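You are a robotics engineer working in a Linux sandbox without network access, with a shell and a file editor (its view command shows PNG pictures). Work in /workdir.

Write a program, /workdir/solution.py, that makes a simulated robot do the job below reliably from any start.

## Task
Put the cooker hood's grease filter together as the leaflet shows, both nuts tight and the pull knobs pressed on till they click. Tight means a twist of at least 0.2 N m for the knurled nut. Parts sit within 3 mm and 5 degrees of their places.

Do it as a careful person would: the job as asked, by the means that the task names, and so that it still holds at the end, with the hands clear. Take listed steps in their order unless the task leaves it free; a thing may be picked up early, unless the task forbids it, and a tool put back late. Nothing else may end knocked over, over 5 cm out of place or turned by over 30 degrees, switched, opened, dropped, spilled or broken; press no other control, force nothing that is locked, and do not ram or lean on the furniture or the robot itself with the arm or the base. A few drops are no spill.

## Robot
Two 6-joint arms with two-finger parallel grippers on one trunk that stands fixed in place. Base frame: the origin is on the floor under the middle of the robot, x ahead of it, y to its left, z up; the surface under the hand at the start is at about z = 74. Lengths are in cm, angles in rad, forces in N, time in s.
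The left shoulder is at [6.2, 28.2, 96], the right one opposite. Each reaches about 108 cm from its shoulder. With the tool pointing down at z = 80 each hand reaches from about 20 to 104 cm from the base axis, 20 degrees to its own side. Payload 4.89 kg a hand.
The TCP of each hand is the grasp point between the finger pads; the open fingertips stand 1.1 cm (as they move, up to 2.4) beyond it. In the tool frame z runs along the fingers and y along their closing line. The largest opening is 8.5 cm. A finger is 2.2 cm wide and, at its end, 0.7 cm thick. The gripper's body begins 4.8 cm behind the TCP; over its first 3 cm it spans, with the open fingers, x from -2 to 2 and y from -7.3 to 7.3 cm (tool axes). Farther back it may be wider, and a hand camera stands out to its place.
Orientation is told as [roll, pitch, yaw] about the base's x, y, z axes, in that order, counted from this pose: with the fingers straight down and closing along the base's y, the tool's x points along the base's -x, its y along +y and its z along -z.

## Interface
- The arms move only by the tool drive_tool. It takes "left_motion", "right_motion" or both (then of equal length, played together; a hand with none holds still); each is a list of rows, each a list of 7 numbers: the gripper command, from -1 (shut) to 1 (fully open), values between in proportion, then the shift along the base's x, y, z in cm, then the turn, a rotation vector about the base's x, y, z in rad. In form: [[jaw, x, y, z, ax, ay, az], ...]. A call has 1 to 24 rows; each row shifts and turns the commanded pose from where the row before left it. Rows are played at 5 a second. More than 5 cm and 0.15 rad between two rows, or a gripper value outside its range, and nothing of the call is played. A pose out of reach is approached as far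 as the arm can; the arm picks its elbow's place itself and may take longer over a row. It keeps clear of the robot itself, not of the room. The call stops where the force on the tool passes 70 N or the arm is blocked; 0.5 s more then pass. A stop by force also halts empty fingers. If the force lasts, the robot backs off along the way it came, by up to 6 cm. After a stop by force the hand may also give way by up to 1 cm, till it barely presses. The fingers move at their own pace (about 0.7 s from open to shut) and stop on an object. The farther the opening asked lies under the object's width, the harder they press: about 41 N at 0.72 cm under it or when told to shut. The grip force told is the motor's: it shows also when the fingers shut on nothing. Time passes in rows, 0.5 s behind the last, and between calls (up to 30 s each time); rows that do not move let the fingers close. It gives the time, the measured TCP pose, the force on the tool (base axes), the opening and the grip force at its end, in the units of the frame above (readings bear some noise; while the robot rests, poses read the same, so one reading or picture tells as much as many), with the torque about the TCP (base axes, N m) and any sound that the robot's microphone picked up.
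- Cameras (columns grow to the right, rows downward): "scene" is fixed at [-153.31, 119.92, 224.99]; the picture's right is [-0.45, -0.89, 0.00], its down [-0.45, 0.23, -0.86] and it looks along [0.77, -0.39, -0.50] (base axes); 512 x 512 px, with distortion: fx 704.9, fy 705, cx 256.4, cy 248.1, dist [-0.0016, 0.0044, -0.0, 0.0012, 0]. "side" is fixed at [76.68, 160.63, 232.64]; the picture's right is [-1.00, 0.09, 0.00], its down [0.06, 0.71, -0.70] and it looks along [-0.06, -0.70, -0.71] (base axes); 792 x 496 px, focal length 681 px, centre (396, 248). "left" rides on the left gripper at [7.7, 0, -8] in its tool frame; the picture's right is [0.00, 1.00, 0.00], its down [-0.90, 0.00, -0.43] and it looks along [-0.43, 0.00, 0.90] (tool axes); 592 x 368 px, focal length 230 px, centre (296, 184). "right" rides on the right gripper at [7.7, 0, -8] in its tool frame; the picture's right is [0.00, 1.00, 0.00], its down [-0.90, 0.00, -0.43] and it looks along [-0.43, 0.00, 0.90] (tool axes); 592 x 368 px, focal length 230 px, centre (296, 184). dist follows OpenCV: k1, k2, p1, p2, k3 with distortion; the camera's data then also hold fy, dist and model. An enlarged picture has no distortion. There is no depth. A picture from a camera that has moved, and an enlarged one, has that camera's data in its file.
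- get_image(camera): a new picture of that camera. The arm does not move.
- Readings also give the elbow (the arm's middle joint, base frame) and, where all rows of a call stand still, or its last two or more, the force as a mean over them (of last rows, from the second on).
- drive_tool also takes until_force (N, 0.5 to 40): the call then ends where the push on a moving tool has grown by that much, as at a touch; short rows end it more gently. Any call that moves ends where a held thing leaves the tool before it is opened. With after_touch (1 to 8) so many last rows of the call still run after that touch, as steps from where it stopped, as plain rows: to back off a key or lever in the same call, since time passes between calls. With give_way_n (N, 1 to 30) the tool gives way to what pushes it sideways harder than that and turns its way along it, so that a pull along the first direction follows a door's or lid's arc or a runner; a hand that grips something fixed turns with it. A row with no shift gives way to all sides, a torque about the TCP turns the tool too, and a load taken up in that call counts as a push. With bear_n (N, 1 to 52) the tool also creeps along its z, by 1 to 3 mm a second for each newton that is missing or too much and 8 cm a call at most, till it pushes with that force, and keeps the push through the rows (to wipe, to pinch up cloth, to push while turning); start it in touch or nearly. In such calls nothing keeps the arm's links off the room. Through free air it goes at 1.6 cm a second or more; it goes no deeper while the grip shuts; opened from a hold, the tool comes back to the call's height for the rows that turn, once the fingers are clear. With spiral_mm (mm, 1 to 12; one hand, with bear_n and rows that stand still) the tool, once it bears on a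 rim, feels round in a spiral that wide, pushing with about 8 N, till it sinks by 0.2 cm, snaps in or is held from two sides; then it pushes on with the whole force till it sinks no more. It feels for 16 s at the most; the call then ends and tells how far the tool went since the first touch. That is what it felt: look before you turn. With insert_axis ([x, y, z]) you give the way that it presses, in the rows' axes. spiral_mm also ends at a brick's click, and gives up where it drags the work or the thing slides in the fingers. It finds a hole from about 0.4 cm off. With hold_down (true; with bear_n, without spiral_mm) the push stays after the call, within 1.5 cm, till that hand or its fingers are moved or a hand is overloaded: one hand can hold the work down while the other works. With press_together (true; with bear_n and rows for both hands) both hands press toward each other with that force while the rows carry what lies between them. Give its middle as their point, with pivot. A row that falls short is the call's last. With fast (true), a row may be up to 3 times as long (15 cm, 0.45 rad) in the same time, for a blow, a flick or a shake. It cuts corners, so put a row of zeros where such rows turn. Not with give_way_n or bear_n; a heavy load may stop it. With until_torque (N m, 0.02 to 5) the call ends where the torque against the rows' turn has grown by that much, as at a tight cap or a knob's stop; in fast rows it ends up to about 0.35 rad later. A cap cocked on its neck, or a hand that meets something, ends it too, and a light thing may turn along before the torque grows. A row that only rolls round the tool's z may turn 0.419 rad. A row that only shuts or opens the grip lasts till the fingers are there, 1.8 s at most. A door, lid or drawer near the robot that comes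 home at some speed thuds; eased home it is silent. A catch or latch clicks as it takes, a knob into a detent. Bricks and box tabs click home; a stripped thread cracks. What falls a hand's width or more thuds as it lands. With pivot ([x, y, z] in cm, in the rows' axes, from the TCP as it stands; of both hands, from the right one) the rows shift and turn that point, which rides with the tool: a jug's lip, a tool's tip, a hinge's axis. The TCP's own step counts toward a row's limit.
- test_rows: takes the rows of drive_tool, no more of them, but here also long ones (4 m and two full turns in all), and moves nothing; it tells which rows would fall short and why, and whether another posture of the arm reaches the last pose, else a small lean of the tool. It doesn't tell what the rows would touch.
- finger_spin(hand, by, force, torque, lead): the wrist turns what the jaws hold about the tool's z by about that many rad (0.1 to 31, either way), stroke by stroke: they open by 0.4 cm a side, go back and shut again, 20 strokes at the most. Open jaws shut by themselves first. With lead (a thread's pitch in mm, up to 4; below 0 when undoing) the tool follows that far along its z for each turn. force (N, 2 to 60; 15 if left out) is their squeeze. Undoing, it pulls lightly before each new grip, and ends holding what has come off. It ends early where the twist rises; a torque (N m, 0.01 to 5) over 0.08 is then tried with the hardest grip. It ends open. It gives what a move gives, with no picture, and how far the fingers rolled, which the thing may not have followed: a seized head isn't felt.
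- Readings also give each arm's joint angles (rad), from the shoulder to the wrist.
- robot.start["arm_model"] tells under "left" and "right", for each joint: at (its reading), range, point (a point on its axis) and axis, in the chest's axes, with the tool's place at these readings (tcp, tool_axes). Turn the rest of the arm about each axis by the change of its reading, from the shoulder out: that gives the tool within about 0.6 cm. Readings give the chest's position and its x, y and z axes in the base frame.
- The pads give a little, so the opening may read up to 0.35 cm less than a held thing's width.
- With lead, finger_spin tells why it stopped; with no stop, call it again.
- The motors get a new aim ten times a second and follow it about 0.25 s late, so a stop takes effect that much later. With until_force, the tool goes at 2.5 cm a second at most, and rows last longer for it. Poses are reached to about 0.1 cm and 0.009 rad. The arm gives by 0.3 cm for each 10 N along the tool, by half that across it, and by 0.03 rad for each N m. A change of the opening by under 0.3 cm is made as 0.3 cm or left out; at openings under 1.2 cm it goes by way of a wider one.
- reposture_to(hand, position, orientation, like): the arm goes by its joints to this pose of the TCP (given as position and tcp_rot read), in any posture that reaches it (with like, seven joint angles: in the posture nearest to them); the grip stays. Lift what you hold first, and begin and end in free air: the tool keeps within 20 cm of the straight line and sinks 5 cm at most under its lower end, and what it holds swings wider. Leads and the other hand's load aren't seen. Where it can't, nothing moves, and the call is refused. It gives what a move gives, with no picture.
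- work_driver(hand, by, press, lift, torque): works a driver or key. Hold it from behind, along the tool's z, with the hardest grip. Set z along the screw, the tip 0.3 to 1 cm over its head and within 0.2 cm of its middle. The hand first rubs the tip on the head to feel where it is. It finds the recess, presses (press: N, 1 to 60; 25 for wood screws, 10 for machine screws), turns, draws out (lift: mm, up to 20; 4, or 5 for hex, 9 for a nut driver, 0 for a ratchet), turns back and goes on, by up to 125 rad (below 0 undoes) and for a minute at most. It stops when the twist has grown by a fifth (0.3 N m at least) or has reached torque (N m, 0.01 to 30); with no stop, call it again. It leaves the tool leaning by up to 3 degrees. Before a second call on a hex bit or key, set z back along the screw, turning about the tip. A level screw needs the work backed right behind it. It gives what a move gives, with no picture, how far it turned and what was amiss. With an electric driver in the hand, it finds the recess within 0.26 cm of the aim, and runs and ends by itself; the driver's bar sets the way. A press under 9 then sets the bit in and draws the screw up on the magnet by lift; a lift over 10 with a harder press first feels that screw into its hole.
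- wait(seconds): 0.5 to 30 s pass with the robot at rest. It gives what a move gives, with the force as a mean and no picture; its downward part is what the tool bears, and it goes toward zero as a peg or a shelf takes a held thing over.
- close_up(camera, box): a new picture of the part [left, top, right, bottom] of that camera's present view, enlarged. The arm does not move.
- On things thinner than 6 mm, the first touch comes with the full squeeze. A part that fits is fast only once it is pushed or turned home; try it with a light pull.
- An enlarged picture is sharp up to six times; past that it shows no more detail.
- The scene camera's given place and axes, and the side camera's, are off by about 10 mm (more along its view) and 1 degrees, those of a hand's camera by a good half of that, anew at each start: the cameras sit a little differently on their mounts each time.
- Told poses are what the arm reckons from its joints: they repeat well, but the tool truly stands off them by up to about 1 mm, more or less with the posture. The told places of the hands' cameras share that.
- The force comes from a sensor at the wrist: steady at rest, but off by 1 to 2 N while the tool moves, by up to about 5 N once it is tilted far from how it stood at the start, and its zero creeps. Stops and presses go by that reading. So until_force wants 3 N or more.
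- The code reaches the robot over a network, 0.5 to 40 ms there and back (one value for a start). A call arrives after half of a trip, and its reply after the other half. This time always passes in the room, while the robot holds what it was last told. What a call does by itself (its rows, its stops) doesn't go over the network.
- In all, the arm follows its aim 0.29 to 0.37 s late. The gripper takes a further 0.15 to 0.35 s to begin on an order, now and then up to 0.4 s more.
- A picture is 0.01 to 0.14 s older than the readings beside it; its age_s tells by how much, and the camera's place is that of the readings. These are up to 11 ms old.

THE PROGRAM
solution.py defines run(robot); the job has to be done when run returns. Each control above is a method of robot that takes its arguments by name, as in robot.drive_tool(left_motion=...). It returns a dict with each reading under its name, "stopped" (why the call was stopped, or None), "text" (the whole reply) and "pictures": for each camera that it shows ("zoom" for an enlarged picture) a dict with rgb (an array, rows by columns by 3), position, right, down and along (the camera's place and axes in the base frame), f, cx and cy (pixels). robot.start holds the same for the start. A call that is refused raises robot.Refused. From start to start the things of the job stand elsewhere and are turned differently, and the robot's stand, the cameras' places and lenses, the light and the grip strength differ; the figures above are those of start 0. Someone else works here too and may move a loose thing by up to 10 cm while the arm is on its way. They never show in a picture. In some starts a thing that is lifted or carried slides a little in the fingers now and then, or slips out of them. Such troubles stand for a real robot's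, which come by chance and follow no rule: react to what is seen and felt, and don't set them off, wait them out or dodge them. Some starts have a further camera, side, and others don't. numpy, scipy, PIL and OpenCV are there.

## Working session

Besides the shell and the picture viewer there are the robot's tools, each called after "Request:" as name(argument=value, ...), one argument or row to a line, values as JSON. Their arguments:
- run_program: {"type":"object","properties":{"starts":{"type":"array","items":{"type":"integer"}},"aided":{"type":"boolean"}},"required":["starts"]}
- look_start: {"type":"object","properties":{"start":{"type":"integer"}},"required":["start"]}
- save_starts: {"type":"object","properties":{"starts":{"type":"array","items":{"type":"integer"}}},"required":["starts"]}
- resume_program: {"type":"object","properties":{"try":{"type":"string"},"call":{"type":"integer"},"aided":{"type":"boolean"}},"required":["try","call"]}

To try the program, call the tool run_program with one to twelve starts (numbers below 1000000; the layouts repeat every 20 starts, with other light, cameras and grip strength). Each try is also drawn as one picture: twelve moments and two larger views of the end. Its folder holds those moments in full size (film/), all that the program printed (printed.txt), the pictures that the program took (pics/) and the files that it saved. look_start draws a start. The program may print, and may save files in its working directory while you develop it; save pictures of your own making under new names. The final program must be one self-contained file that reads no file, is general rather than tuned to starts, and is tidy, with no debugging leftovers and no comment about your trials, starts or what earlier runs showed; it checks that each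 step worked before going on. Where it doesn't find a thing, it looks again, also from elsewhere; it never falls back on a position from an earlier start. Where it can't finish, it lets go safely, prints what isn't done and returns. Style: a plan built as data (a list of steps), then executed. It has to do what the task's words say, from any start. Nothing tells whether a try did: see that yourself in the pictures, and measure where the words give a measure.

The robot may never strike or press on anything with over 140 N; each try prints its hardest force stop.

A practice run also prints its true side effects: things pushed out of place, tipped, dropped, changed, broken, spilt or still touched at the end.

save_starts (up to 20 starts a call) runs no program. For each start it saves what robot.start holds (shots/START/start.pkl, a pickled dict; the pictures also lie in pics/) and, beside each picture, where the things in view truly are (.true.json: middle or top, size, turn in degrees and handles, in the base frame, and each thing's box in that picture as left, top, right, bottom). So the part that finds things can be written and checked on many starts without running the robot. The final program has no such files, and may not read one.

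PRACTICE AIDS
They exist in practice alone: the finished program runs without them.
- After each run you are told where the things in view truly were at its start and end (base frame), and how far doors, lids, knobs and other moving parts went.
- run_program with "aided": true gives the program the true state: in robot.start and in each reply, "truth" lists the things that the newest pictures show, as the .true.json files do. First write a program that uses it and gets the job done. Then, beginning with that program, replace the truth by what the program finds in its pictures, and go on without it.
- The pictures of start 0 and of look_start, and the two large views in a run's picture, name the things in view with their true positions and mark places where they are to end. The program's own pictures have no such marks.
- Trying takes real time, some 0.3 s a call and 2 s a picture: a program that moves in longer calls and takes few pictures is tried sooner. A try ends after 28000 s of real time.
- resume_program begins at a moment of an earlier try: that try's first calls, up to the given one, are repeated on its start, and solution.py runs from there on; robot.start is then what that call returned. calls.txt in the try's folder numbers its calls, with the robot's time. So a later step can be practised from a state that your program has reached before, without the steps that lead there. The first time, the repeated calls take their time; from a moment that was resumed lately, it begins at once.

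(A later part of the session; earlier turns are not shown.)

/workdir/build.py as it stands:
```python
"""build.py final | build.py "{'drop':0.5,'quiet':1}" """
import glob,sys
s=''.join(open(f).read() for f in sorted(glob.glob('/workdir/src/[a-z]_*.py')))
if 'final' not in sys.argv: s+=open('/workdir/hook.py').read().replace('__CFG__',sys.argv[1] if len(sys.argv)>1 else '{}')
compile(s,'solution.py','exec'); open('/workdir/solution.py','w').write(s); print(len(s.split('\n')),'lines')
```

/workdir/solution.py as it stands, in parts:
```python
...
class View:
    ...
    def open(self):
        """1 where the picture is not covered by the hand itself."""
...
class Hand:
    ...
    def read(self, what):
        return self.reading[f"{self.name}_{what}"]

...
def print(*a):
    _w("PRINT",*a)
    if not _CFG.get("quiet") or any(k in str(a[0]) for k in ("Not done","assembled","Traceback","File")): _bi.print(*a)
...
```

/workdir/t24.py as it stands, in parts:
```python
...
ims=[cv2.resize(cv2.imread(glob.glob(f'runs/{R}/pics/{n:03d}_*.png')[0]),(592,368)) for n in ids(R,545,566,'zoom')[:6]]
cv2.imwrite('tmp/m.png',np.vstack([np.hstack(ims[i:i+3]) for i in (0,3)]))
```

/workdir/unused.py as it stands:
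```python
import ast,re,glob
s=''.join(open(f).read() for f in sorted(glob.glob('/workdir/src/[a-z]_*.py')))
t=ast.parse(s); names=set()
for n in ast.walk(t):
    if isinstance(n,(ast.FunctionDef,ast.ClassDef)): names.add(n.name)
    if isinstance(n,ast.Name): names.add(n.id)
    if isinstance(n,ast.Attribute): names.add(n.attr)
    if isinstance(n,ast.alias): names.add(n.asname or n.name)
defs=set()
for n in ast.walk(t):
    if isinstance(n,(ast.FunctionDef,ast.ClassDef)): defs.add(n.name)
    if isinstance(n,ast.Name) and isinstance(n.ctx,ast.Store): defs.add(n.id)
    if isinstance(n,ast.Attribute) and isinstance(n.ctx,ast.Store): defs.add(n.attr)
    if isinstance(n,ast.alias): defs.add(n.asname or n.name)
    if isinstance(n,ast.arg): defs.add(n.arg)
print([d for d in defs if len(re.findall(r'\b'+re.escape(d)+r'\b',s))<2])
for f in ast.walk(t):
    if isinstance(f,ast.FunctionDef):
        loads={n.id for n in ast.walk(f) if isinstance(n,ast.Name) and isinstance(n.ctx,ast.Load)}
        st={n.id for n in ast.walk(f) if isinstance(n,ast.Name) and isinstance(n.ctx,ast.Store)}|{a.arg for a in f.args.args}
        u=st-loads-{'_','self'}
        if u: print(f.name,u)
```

View /workdir/runs/037_start131/film.png

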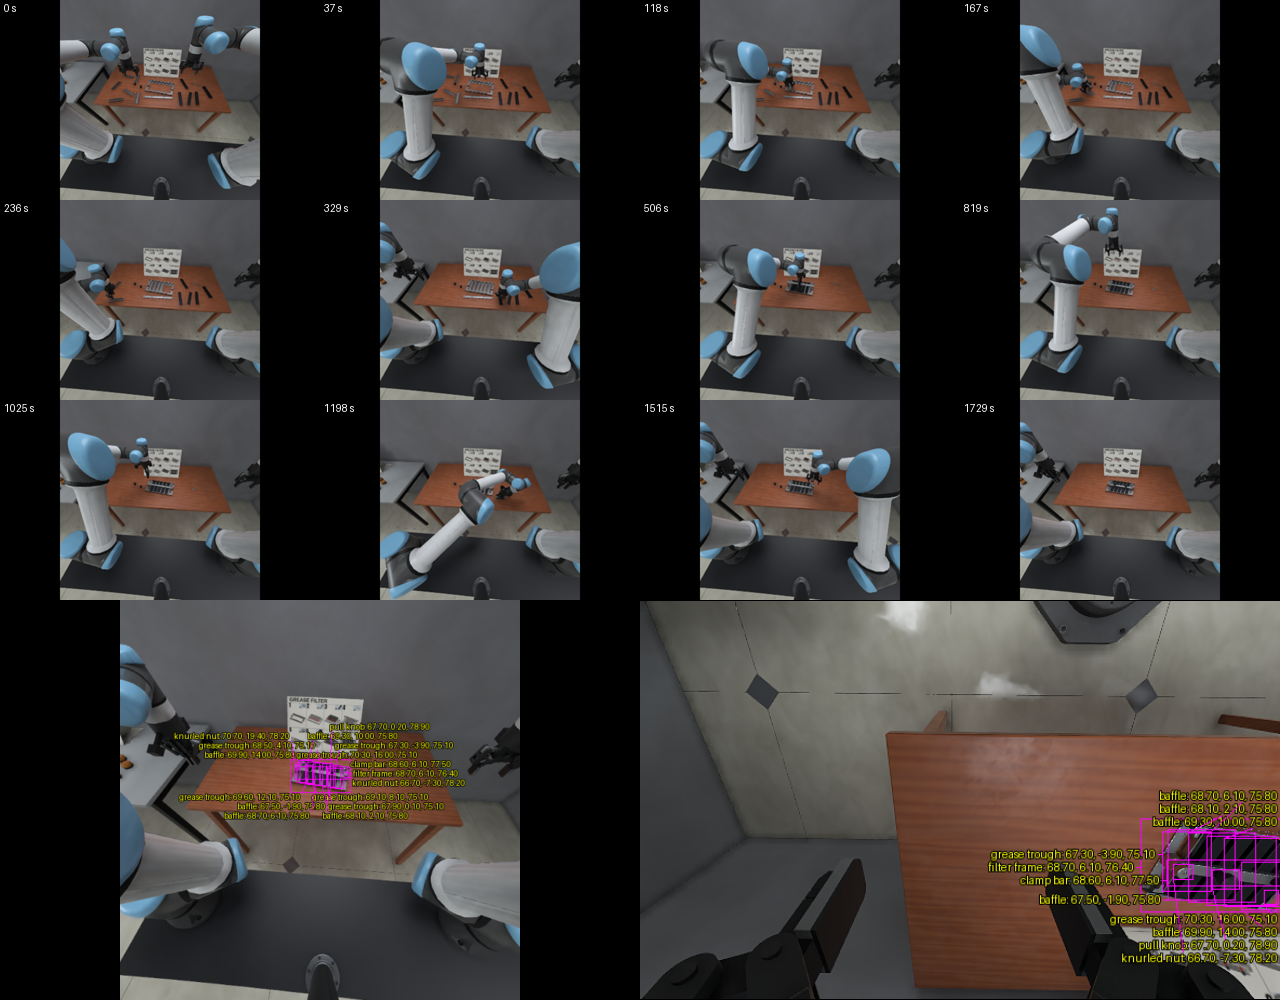

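```bash
cd /workdir; python3 unused.py; python3 build.py final; cp solution.py tmp/final_v7.py; rm -rf tmp/src_v7; cp -r src tmp/src_v7; awk 'length>110' solution.py | wc -l; grep -c "DEV HOOK" solution.py
```

```text
[]
1571 lines
0
0
```

Request:
run_program(
  starts=[151,141,143,147,159],
)

```text
start 151: the program ran to its end; ended at 1637 s after 931 calls; force stops 0; side effects: none; picture: runs/038_start151/film.png
truly, at the start (base frame, cm): filter frame middle [68.9, 6.6, 76.4], turned -98.0 degrees; grease trough middle [54.0, 28.0, 74.7], turned 94.0 degrees; grease trough middle [59.8, 39.2, 74.7], turned 150.0 degrees; grease trough middle [48.8, 48.2, 74.7], turned -167.0 degrees; grease trough middle [82.6, 34.3, 74.7], turned 90.0 degrees; grease trough middle [68.6, 55.3, 74.7], turned -109.0 degrees; grease trough middle [84.6, 46.1, 74.7], turned 164.0 degrees; baffle middle [55.3, -14.7, 74.7], turned -87.0 degrees; baffle middle [65.8, -43.3, 74.7], turned -75.0 degrees; baffle middle [57.0, -31.1, 74.7], turned -96.0 degrees; baffle middle [76.6, -20.3, 74.7], turned -70.0 degrees; baffle middle [56.1, -24.0, 74.7], turned 76.0 degrees; clamp bar middle [55.2, 7.5, 75.0], turned -89.0 degrees; knurled nut middle [75.4, -35.6, 74.7], turned 22.0 degrees; pull knob middle [67.9, 27.3, 75.4], turned 53.0 degrees; knurled nut middle [77.9, -30.0, 74.7], turned 173.0 degrees
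truly, at the end (base frame, cm): filter frame middle [69.1, 6.6, 76.4], turned -99.0 degrees; grease trough middle [70.8, 16.4, 75.1], turned 81.0 degrees; grease trough middle [69.4, 8.6, 75.1], turned 81.0 degrees; grease trough middle [68.2, 0.7, 75.1], turned -99.0 degrees; grease trough middle [70.2, 12.6, 75.1], turned 81.0 degrees; grease trough middle [67.6, -3.3, 75.1], turned -99.0 degrees; grease trough middle [68.8, 4.7, 75.1], turned 81.0 degrees; baffle middle [67.8, -1.3, 75.8], turned -99.0 degrees; baffle middle [70.4, 14.5, 75.8], turned -99.0 degrees; baffle middle [69.7, 10.5, 75.8], turned -99.0 degrees; baffle middle [68.5, 2.7, 75.8], turned -99.0 degrees; baffle middle [69.1, 6.6, 75.8], turned 81.0 degrees; clamp bar middle [69.1, 6.7, 77.5], turned -99.0 degrees; knurled nut middle [71.3, 20.0, 78.2], turned -124.0 degrees; pull knob middle [68.1, 0.8, 78.9], turned 44.0 degrees; knurled nut middle [67.0, -6.7, 78.2], turned 129.0 degrees
trough at +2: the fingers met something on the way to the trough
baffle at -4: the baffle slipped out of the fingers
second nut tight: the nut slipped out of the fingers
The filter is assembled.

start 141: the program ran to its end; ended at 1159 s after 544 calls; force stops 0; side effects: none; picture: runs/038_start141/film.png
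truly, at the start (base frame, cm): filter frame middle [67.1, 0.1, 76.4], turned -93.0 degrees; grease trough middle [51.4, 20.7, 74.7], turned 80.0 degrees; grease trough middle [65.1, 27.2, 74.7], turned -90.0 degrees; grease trough middle [51.7, 38.3, 74.7], turned 86.0 degrees; grease trough middle [70.6, 20.6, 74.7], turned -87.0 degrees; grease trough middle [70.1, 54.1, 74.7], turned -69.0 degrees; grease trough middle [68.2, 40.5, 74.7], turned 158.0 degrees; baffle middle [46.9, -14.0, 74.7], turned 3.0 degrees; baffle middle [56.2, -27.8, 74.7], turned -92.0 degrees; baffle middle [49.7, -41.9, 74.7], turned 7.0 degrees; baffle middle [71.1, -20.8, 74.7], turned -96.0 degrees; baffle middle [73.2, -34.1, 74.7], turned 130.0 degrees; clamp bar middle [54.3, 1.9, 75.0], turned -91.0 degrees; knurled nut middle [62.5, -34.0, 74.7], turned -80.0 degrees; pull knob middle [80.5, 33.4, 75.4], turned -17.0 degrees; knurled nut middle [54.0, -20.3, 74.7], turned -30.0 degrees
truly, at the end (base frame, cm): filter frame middle [67.1, 0.4, 76.4], turned -93.0 degrees; grease trough middle [67.4, 6.4, 75.1], turned 87.0 degrees; grease trough middle [67.3, 2.4, 75.1], turned -93.0 degrees; grease trough middle [66.8, -5.6, 75.1], turned 87.0 degrees; grease trough middle [67.7, 10.4, 75.1], turned -93.0 degrees; grease trough middle [66.5, -9.7, 75.1], turned -93.0 degrees; grease trough middle [67.0, -1.7, 75.1], turned 87.0 degrees; baffle middle [66.8, -3.6, 75.8], turned 87.0 degrees; baffle middle [67.0, 0.4, 75.8], turned -93.0 degrees; baffle middle [67.5, 8.4, 75.8], turned 87.0 degrees; baffle middle [66.6, -7.5, 75.8], turned -93.0 degrees; baffle middle [67.3, 4.4, 75.8], turned 87.0 degrees; clamp bar middle [67.0, 0.4, 77.5], turned -93.0 degrees; knurled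 nut middle [67.9, 13.9, 78.2], turned 102.0 degrees; pull knob middle [66.7, -5.6, 78.9], turned -17.0 degrees; knurled nut middle [66.3, -13.1, 78.2], turned -55.0 degrees
The filter is assembled.

start 143: the program ran to its end; ended at 1419 s after 752 calls; force stops 0; side effects: none; picture: runs/038_start143/film.png
truly, at the start (base frame, cm): filter frame middle [69.4, -1.7, 76.4], turned -90.0 degrees; grease trough middle [52.9, 18.7, 74.7], turned -83.0 degrees; grease trough middle [55.3, 25.0, 74.7], turned 81.0 degrees; grease trough middle [57.1, 36.8, 74.7], turned -179.0 degrees; grease trough middle [70.1, 19.0, 74.7], turned -85.0 degrees; grease trough middle [95.7, 28.0, 74.7], turned 172.0 degrees; grease trough middle [74.0, 29.4, 74.7], turned 43.0 degrees; baffle middle [61.6, -21.3, 74.7], turned 96.0 degrees; baffle middle [72.8, -39.6, 74.7], turned -133.0 degrees; baffle middle [54.6, -35.2, 74.7], turned -20.0 degrees; baffle middle [69.2, -28.6, 74.7], turned -85.0 degrees; baffle middle [88.3, -40.0, 74.7], turned -173.0 degrees; clamp bar middle [48.8, -2.3, 75.0], turned -93.0 degrees; knurled nut middle [62.5, -38.8, 74.7], turned 175.0 degrees; pull knob middle [75.2, 46.2, 75.4], turned 79.0 degrees; knurled nut middle [81.9, -8.4, 74.7], turned 134.0 degrees
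truly, at the end (base frame, cm): filter frame middle [69.2, -1.6, 76.4], turned -90.0 degrees; grease trough middle [69.2, 4.4, 75.1], turned -90.0 degrees; grease trough middle [69.2, 0.4, 75.1], turned 90.0 degrees; grease trough middle [69.2, -11.6, 75.1], turned -90.0 degrees; grease trough middle [69.1, 8.4, 75.1], turned -90.0 degrees; grease trough middle [69.3, -7.6, 75.1], turned 90.0 degrees; grease trough middle [69.2, -3.6, 75.1], turned 90.0 degrees; baffle middle [69.2, -9.6, 75.8], turned 90.0 degrees; baffle middle [69.1, 2.4, 75.8], turned -90.0 degrees; baffle middle [69.1, -1.7, 75.8], turned -90.0 degrees; baffle middle [69.2, -5.7, 75.8], turned -90.0 degrees; baffle middle [69.1, 6.3, 75.8], turned -90.0 degrees; clamp bar middle [69.1, -1.6, 77.5], turned -90.0 degrees; knurled nut middle [69.1, 11.9, 78.2], turned 54.0 degrees; pull knob middle [69.1, 4.4, 78.9], turned 79.0 degrees; knurled nut middle [69.2, -15.1, 78.2], turned 97.0 degrees
trough at -2: the trough is not where it was
second nut tight: the nut slipped out of the fingers
The filter is assembled.

start 147: the program ran to its end; ended at 1202 s after 563 calls; force stops 0; side effects: none; picture: runs/038_start147/film.png
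truly, at the start (base frame, cm): filter frame middle [70.5, 7.6, 76.4], turned -86.0 degrees; grease trough middle [68.7, 31.0, 74.7], turned -84.0 degrees; grease trough middle [61.0, 37.5, 74.7], turned -90.0 degrees; grease trough middle [64.1, 48.1, 74.7], turned 162.0 degrees; grease trough middle [87.6, 15.2, 74.7], turned 10.0 degrees; grease trough middle [84.4, 44.7, 74.7], turned 73.0 degrees; grease trough middle [61.6, 63.0, 74.7], turned -60.0 degrees; baffle middle [60.5, -11.0, 74.7], turned -90.0 degrees; baffle middle [55.9, -24.2, 74.7], turned 165.0 degrees; baffle middle [69.6, -33.9, 74.7], turned 112.0 degrees; baffle middle [84.8, -16.4, 74.7], turned -89.0 degrees; clamp bar middle [52.8, 13.0, 75.0], turned -94.0 degrees; knurled nut middle [69.5, -20.9, 74.7], turned 97.0 degrees; pull knob middle [96.9, 41.0, 75.4], turned 140.0 degrees; knurled nut middle [83.6, 0.2, 74.7], turned -12.0 degrees; pull knob middle [71.5, 51.5, 75.4], turned -145.0 degrees
truly, at the end (base frame, cm): filter frame middle [70.9, 7.3, 76.4], turned -85.0 degrees; grease trough middle [70.4, 13.4, 75.1], turned -85.0 degrees; grease trough middle [70.7, 9.4, 75.1], turned -85.0 degrees; grease trough middle [71.4, 1.4, 75.1], turned 95.0 degrees; grease trough middle [69.9, 17.4, 75.1], turned 95.0 degrees; grease trough middle [71.1, 5.3, 75.1], turned 95.0 degrees; grease trough middle [71.9, -2.6, 75.1], turned -85.0 degrees; baffle middle [71.6, -0.7, 75.8], turned -85.0 degrees; baffle middle [70.9, 7.3, 75.8], turned 95.0 degrees; baffle middle [70.1, 15.3, 75.8], turned 95.0 degrees; baffle middle [70.5, 11.3, 75.8], turned 95.0 degrees; baffle middle [71.3, 3.4, 75.8], turned -85.0 degrees; clamp bar middle [70.8, 7.3, 77.5], turned -85.0 degrees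; knurled nut middle [69.7, 20.8, 78.2], turned -13.0 degrees; pull knob middle [71.4, 1.3, 78.9], turned 144.0 degrees; knurled nut middle [72.1, -6.1, 78.2], turned -44.0 degrees
The filter is assembled.

start 159: the program ran to its end; ended at 1292 s after 665 calls; force stops 0; side effects: none; picture: runs/038_start159/film.png
truly, at the start (base frame, cm): filter frame middle [71.5, 1.2, 76.4], turned -92.0 degrees; grease trough middle [61.0, 19.7, 74.7], turned -89.0 degrees; grease trough middle [62.4, 25.9, 74.7], turned -83.0 degrees; grease trough middle [60.6, 36.5, 74.7], turned -104.0 degrees; grease trough middle [80.8, 24.4, 74.7], turned -67.0 degrees; grease trough middle [85.6, -0.1, 74.7], turned -4.0 degrees; grease trough middle [75.2, 52.0, 74.7], turned -112.0 degrees; baffle middle [61.4, -21.8, 74.7], turned -97.0 degrees; baffle middle [59.0, -28.1, 74.7], turned 98.0 degrees; baffle middle [59.7, -35.0, 74.7], turned -95.0 degrees; baffle middle [89.0, -32.5, 74.7], turned -76.0 degrees; baffle middle [89.8, -24.9, 74.7], turned -88.0 degrees; clamp bar middle [55.0, 0.2, 75.0], turned 70.0 degrees; knurled nut middle [80.1, -47.7, 74.7], turned 141.0 degrees; pull knob middle [74.9, 43.5, 75.4], turned -164.0 degrees; knurled nut middle [74.8, -40.8, 74.7], turned -7.0 degrees
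truly, at the end (base frame, cm): filter frame middle [71.5, 1.2, 76.4], turned -92.0 degrees; grease trough middle [71.8, 7.2, 75.1], turned -92.0 degrees; grease trough middle [71.5, -0.8, 75.1], turned -92.0 degrees; grease trough middle [71.4, -4.8, 75.1], turned -92.0 degrees; grease trough middle [71.6, 3.2, 75.1], turned -92.0 degrees; grease trough middle [71.8, 11.2, 75.1], turned -92.0 degrees; grease trough middle [71.2, -8.8, 75.1], turned -92.0 degrees; baffle middle [71.2, -6.8, 75.8], turned -92.0 degrees; baffle middle [71.4, -2.9, 75.8], turned 88.0 degrees; baffle middle [71.7, 9.1, 75.8], turned -92.0 degrees; baffle middle [71.6, 5.2, 75.8], turned -92.0 degrees; baffle middle [71.6, 1.2, 75.8], turned -92.0 degrees; clamp bar middle [71.5, 1.2, 77.5], turned 88.0 degrees; knurled nut middle [71.9, 14.7, 78.2], turned 29.0 degrees; pull knob middle [71.7, 7.2, 78.9], turned -166.0 degrees; knurled nut middle [71.1, -12.3, 78.2], turned -26.0 degrees
clamp bar: the bar slipped out of the fingers
The filter is assembled.
```

```bash
cd /workdir; cmp solution.py tmp/final_v7.py && echo same; ls runs | tail -7
```

```text
same
036_start131
037_start131
038_start141
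038_start143
038_start147
038_start151
038_start159
```

```bash
cd /workdir; cat > t25.py <<'E'
import cv2,glob,numpy as np
ims=[]
for s in (151,141,143,147,159):
    im=cv2.imread(f'runs/038_start{s}/film.png'); h,w=im.shape[:2]
    fs=sorted(glob.glob(f'runs/038_start{s}/film/*')); print(s,len(fs),fs[-3:])
    last=[f for f in fs if f.endswith(('png','jpg'))][-1]; a=cv2.imread(last); print(a.shape)
    H,W=a.shape[:2]; c=cv2.resize(a[int(.25*H):int(.6*H),int(.3*W):int(.75*W)],(640,500),interpolation=cv2.INTER_CUBIC)
    cv2.putText(c,str(s),(8,30),0,1,(0,255,255),2); ims.append(c)
ims.append(np.zeros_like(ims[0]))
cv2.imwrite('tmp/m.png',np.vstack([np.hstack(ims[:3]),np.hstack(ims[3:])]))
E
python3 t25.py; python3 -c "import ast;ast.parse(open('solution.py').read());print('parses')"; grep -nE "open\(|pickle|truth|imwrite" solution.py | head
```

```text
151 12 ['runs/038_start151/film/09_1191s.png', 'runs/038_start151/film/10_1464s.png', 'runs/038_start151/film/11_1637s.png']
(400, 640, 3)
141 12 ['runs/038_start141/film/09_918s.png', 'runs/038_start141/film/10_1029s.png', 'runs/038_start141/film/11_1159s.png']
(400, 640, 3)
143 12 ['runs/038_start143/film/09_1063s.png', 'runs/038_start143/film/10_1273s.png', 'runs/038_start143/film/11_1419s.png']
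(400, 640, 3)
147 12 ['runs/038_start147/film/09_974s.png', 'runs/038_start147/film/10_1081s.png', 'runs/038_start147/film/11_1202s.png']
(400, 640, 3)
159 12 ['runs/038_start159/film/09_954s.png', 'runs/038_start159/film/10_1156s.png', 'runs/038_start159/film/11_1292s.png']
(400, 640, 3)
parses
290:    def open(self):
```

View /workdir/tmp/m.png

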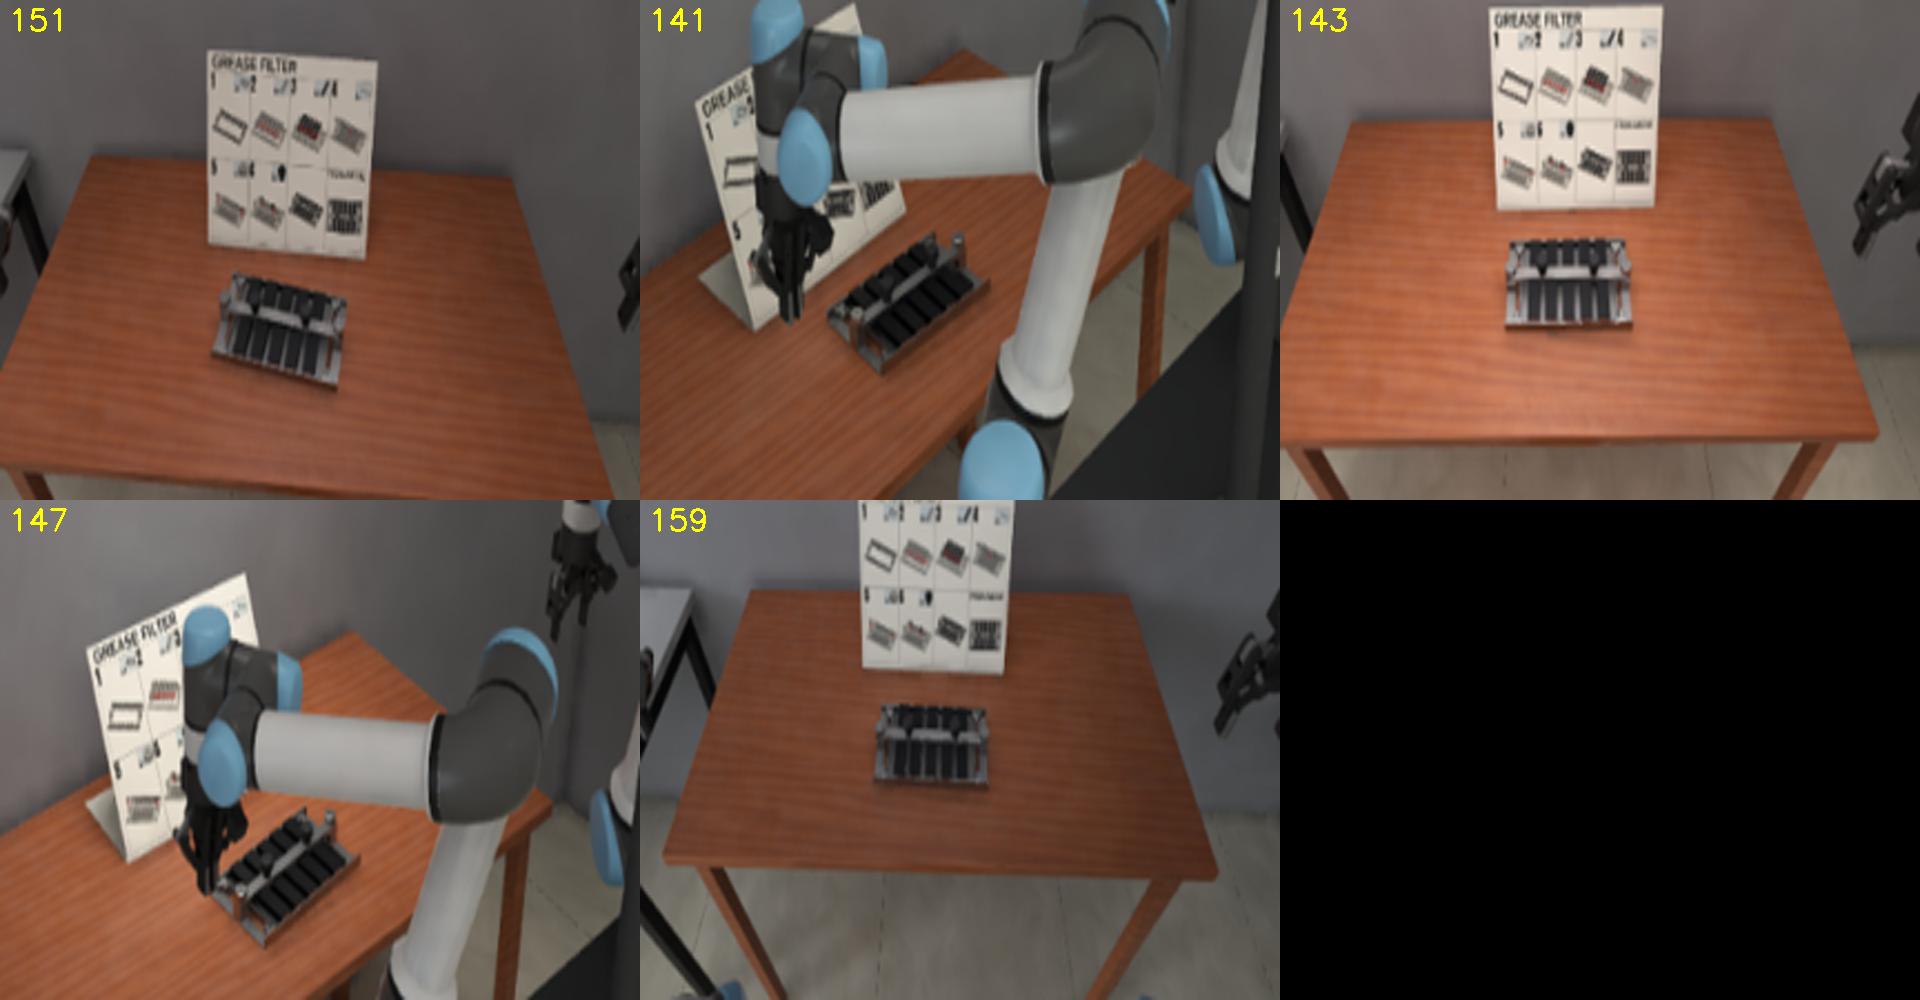

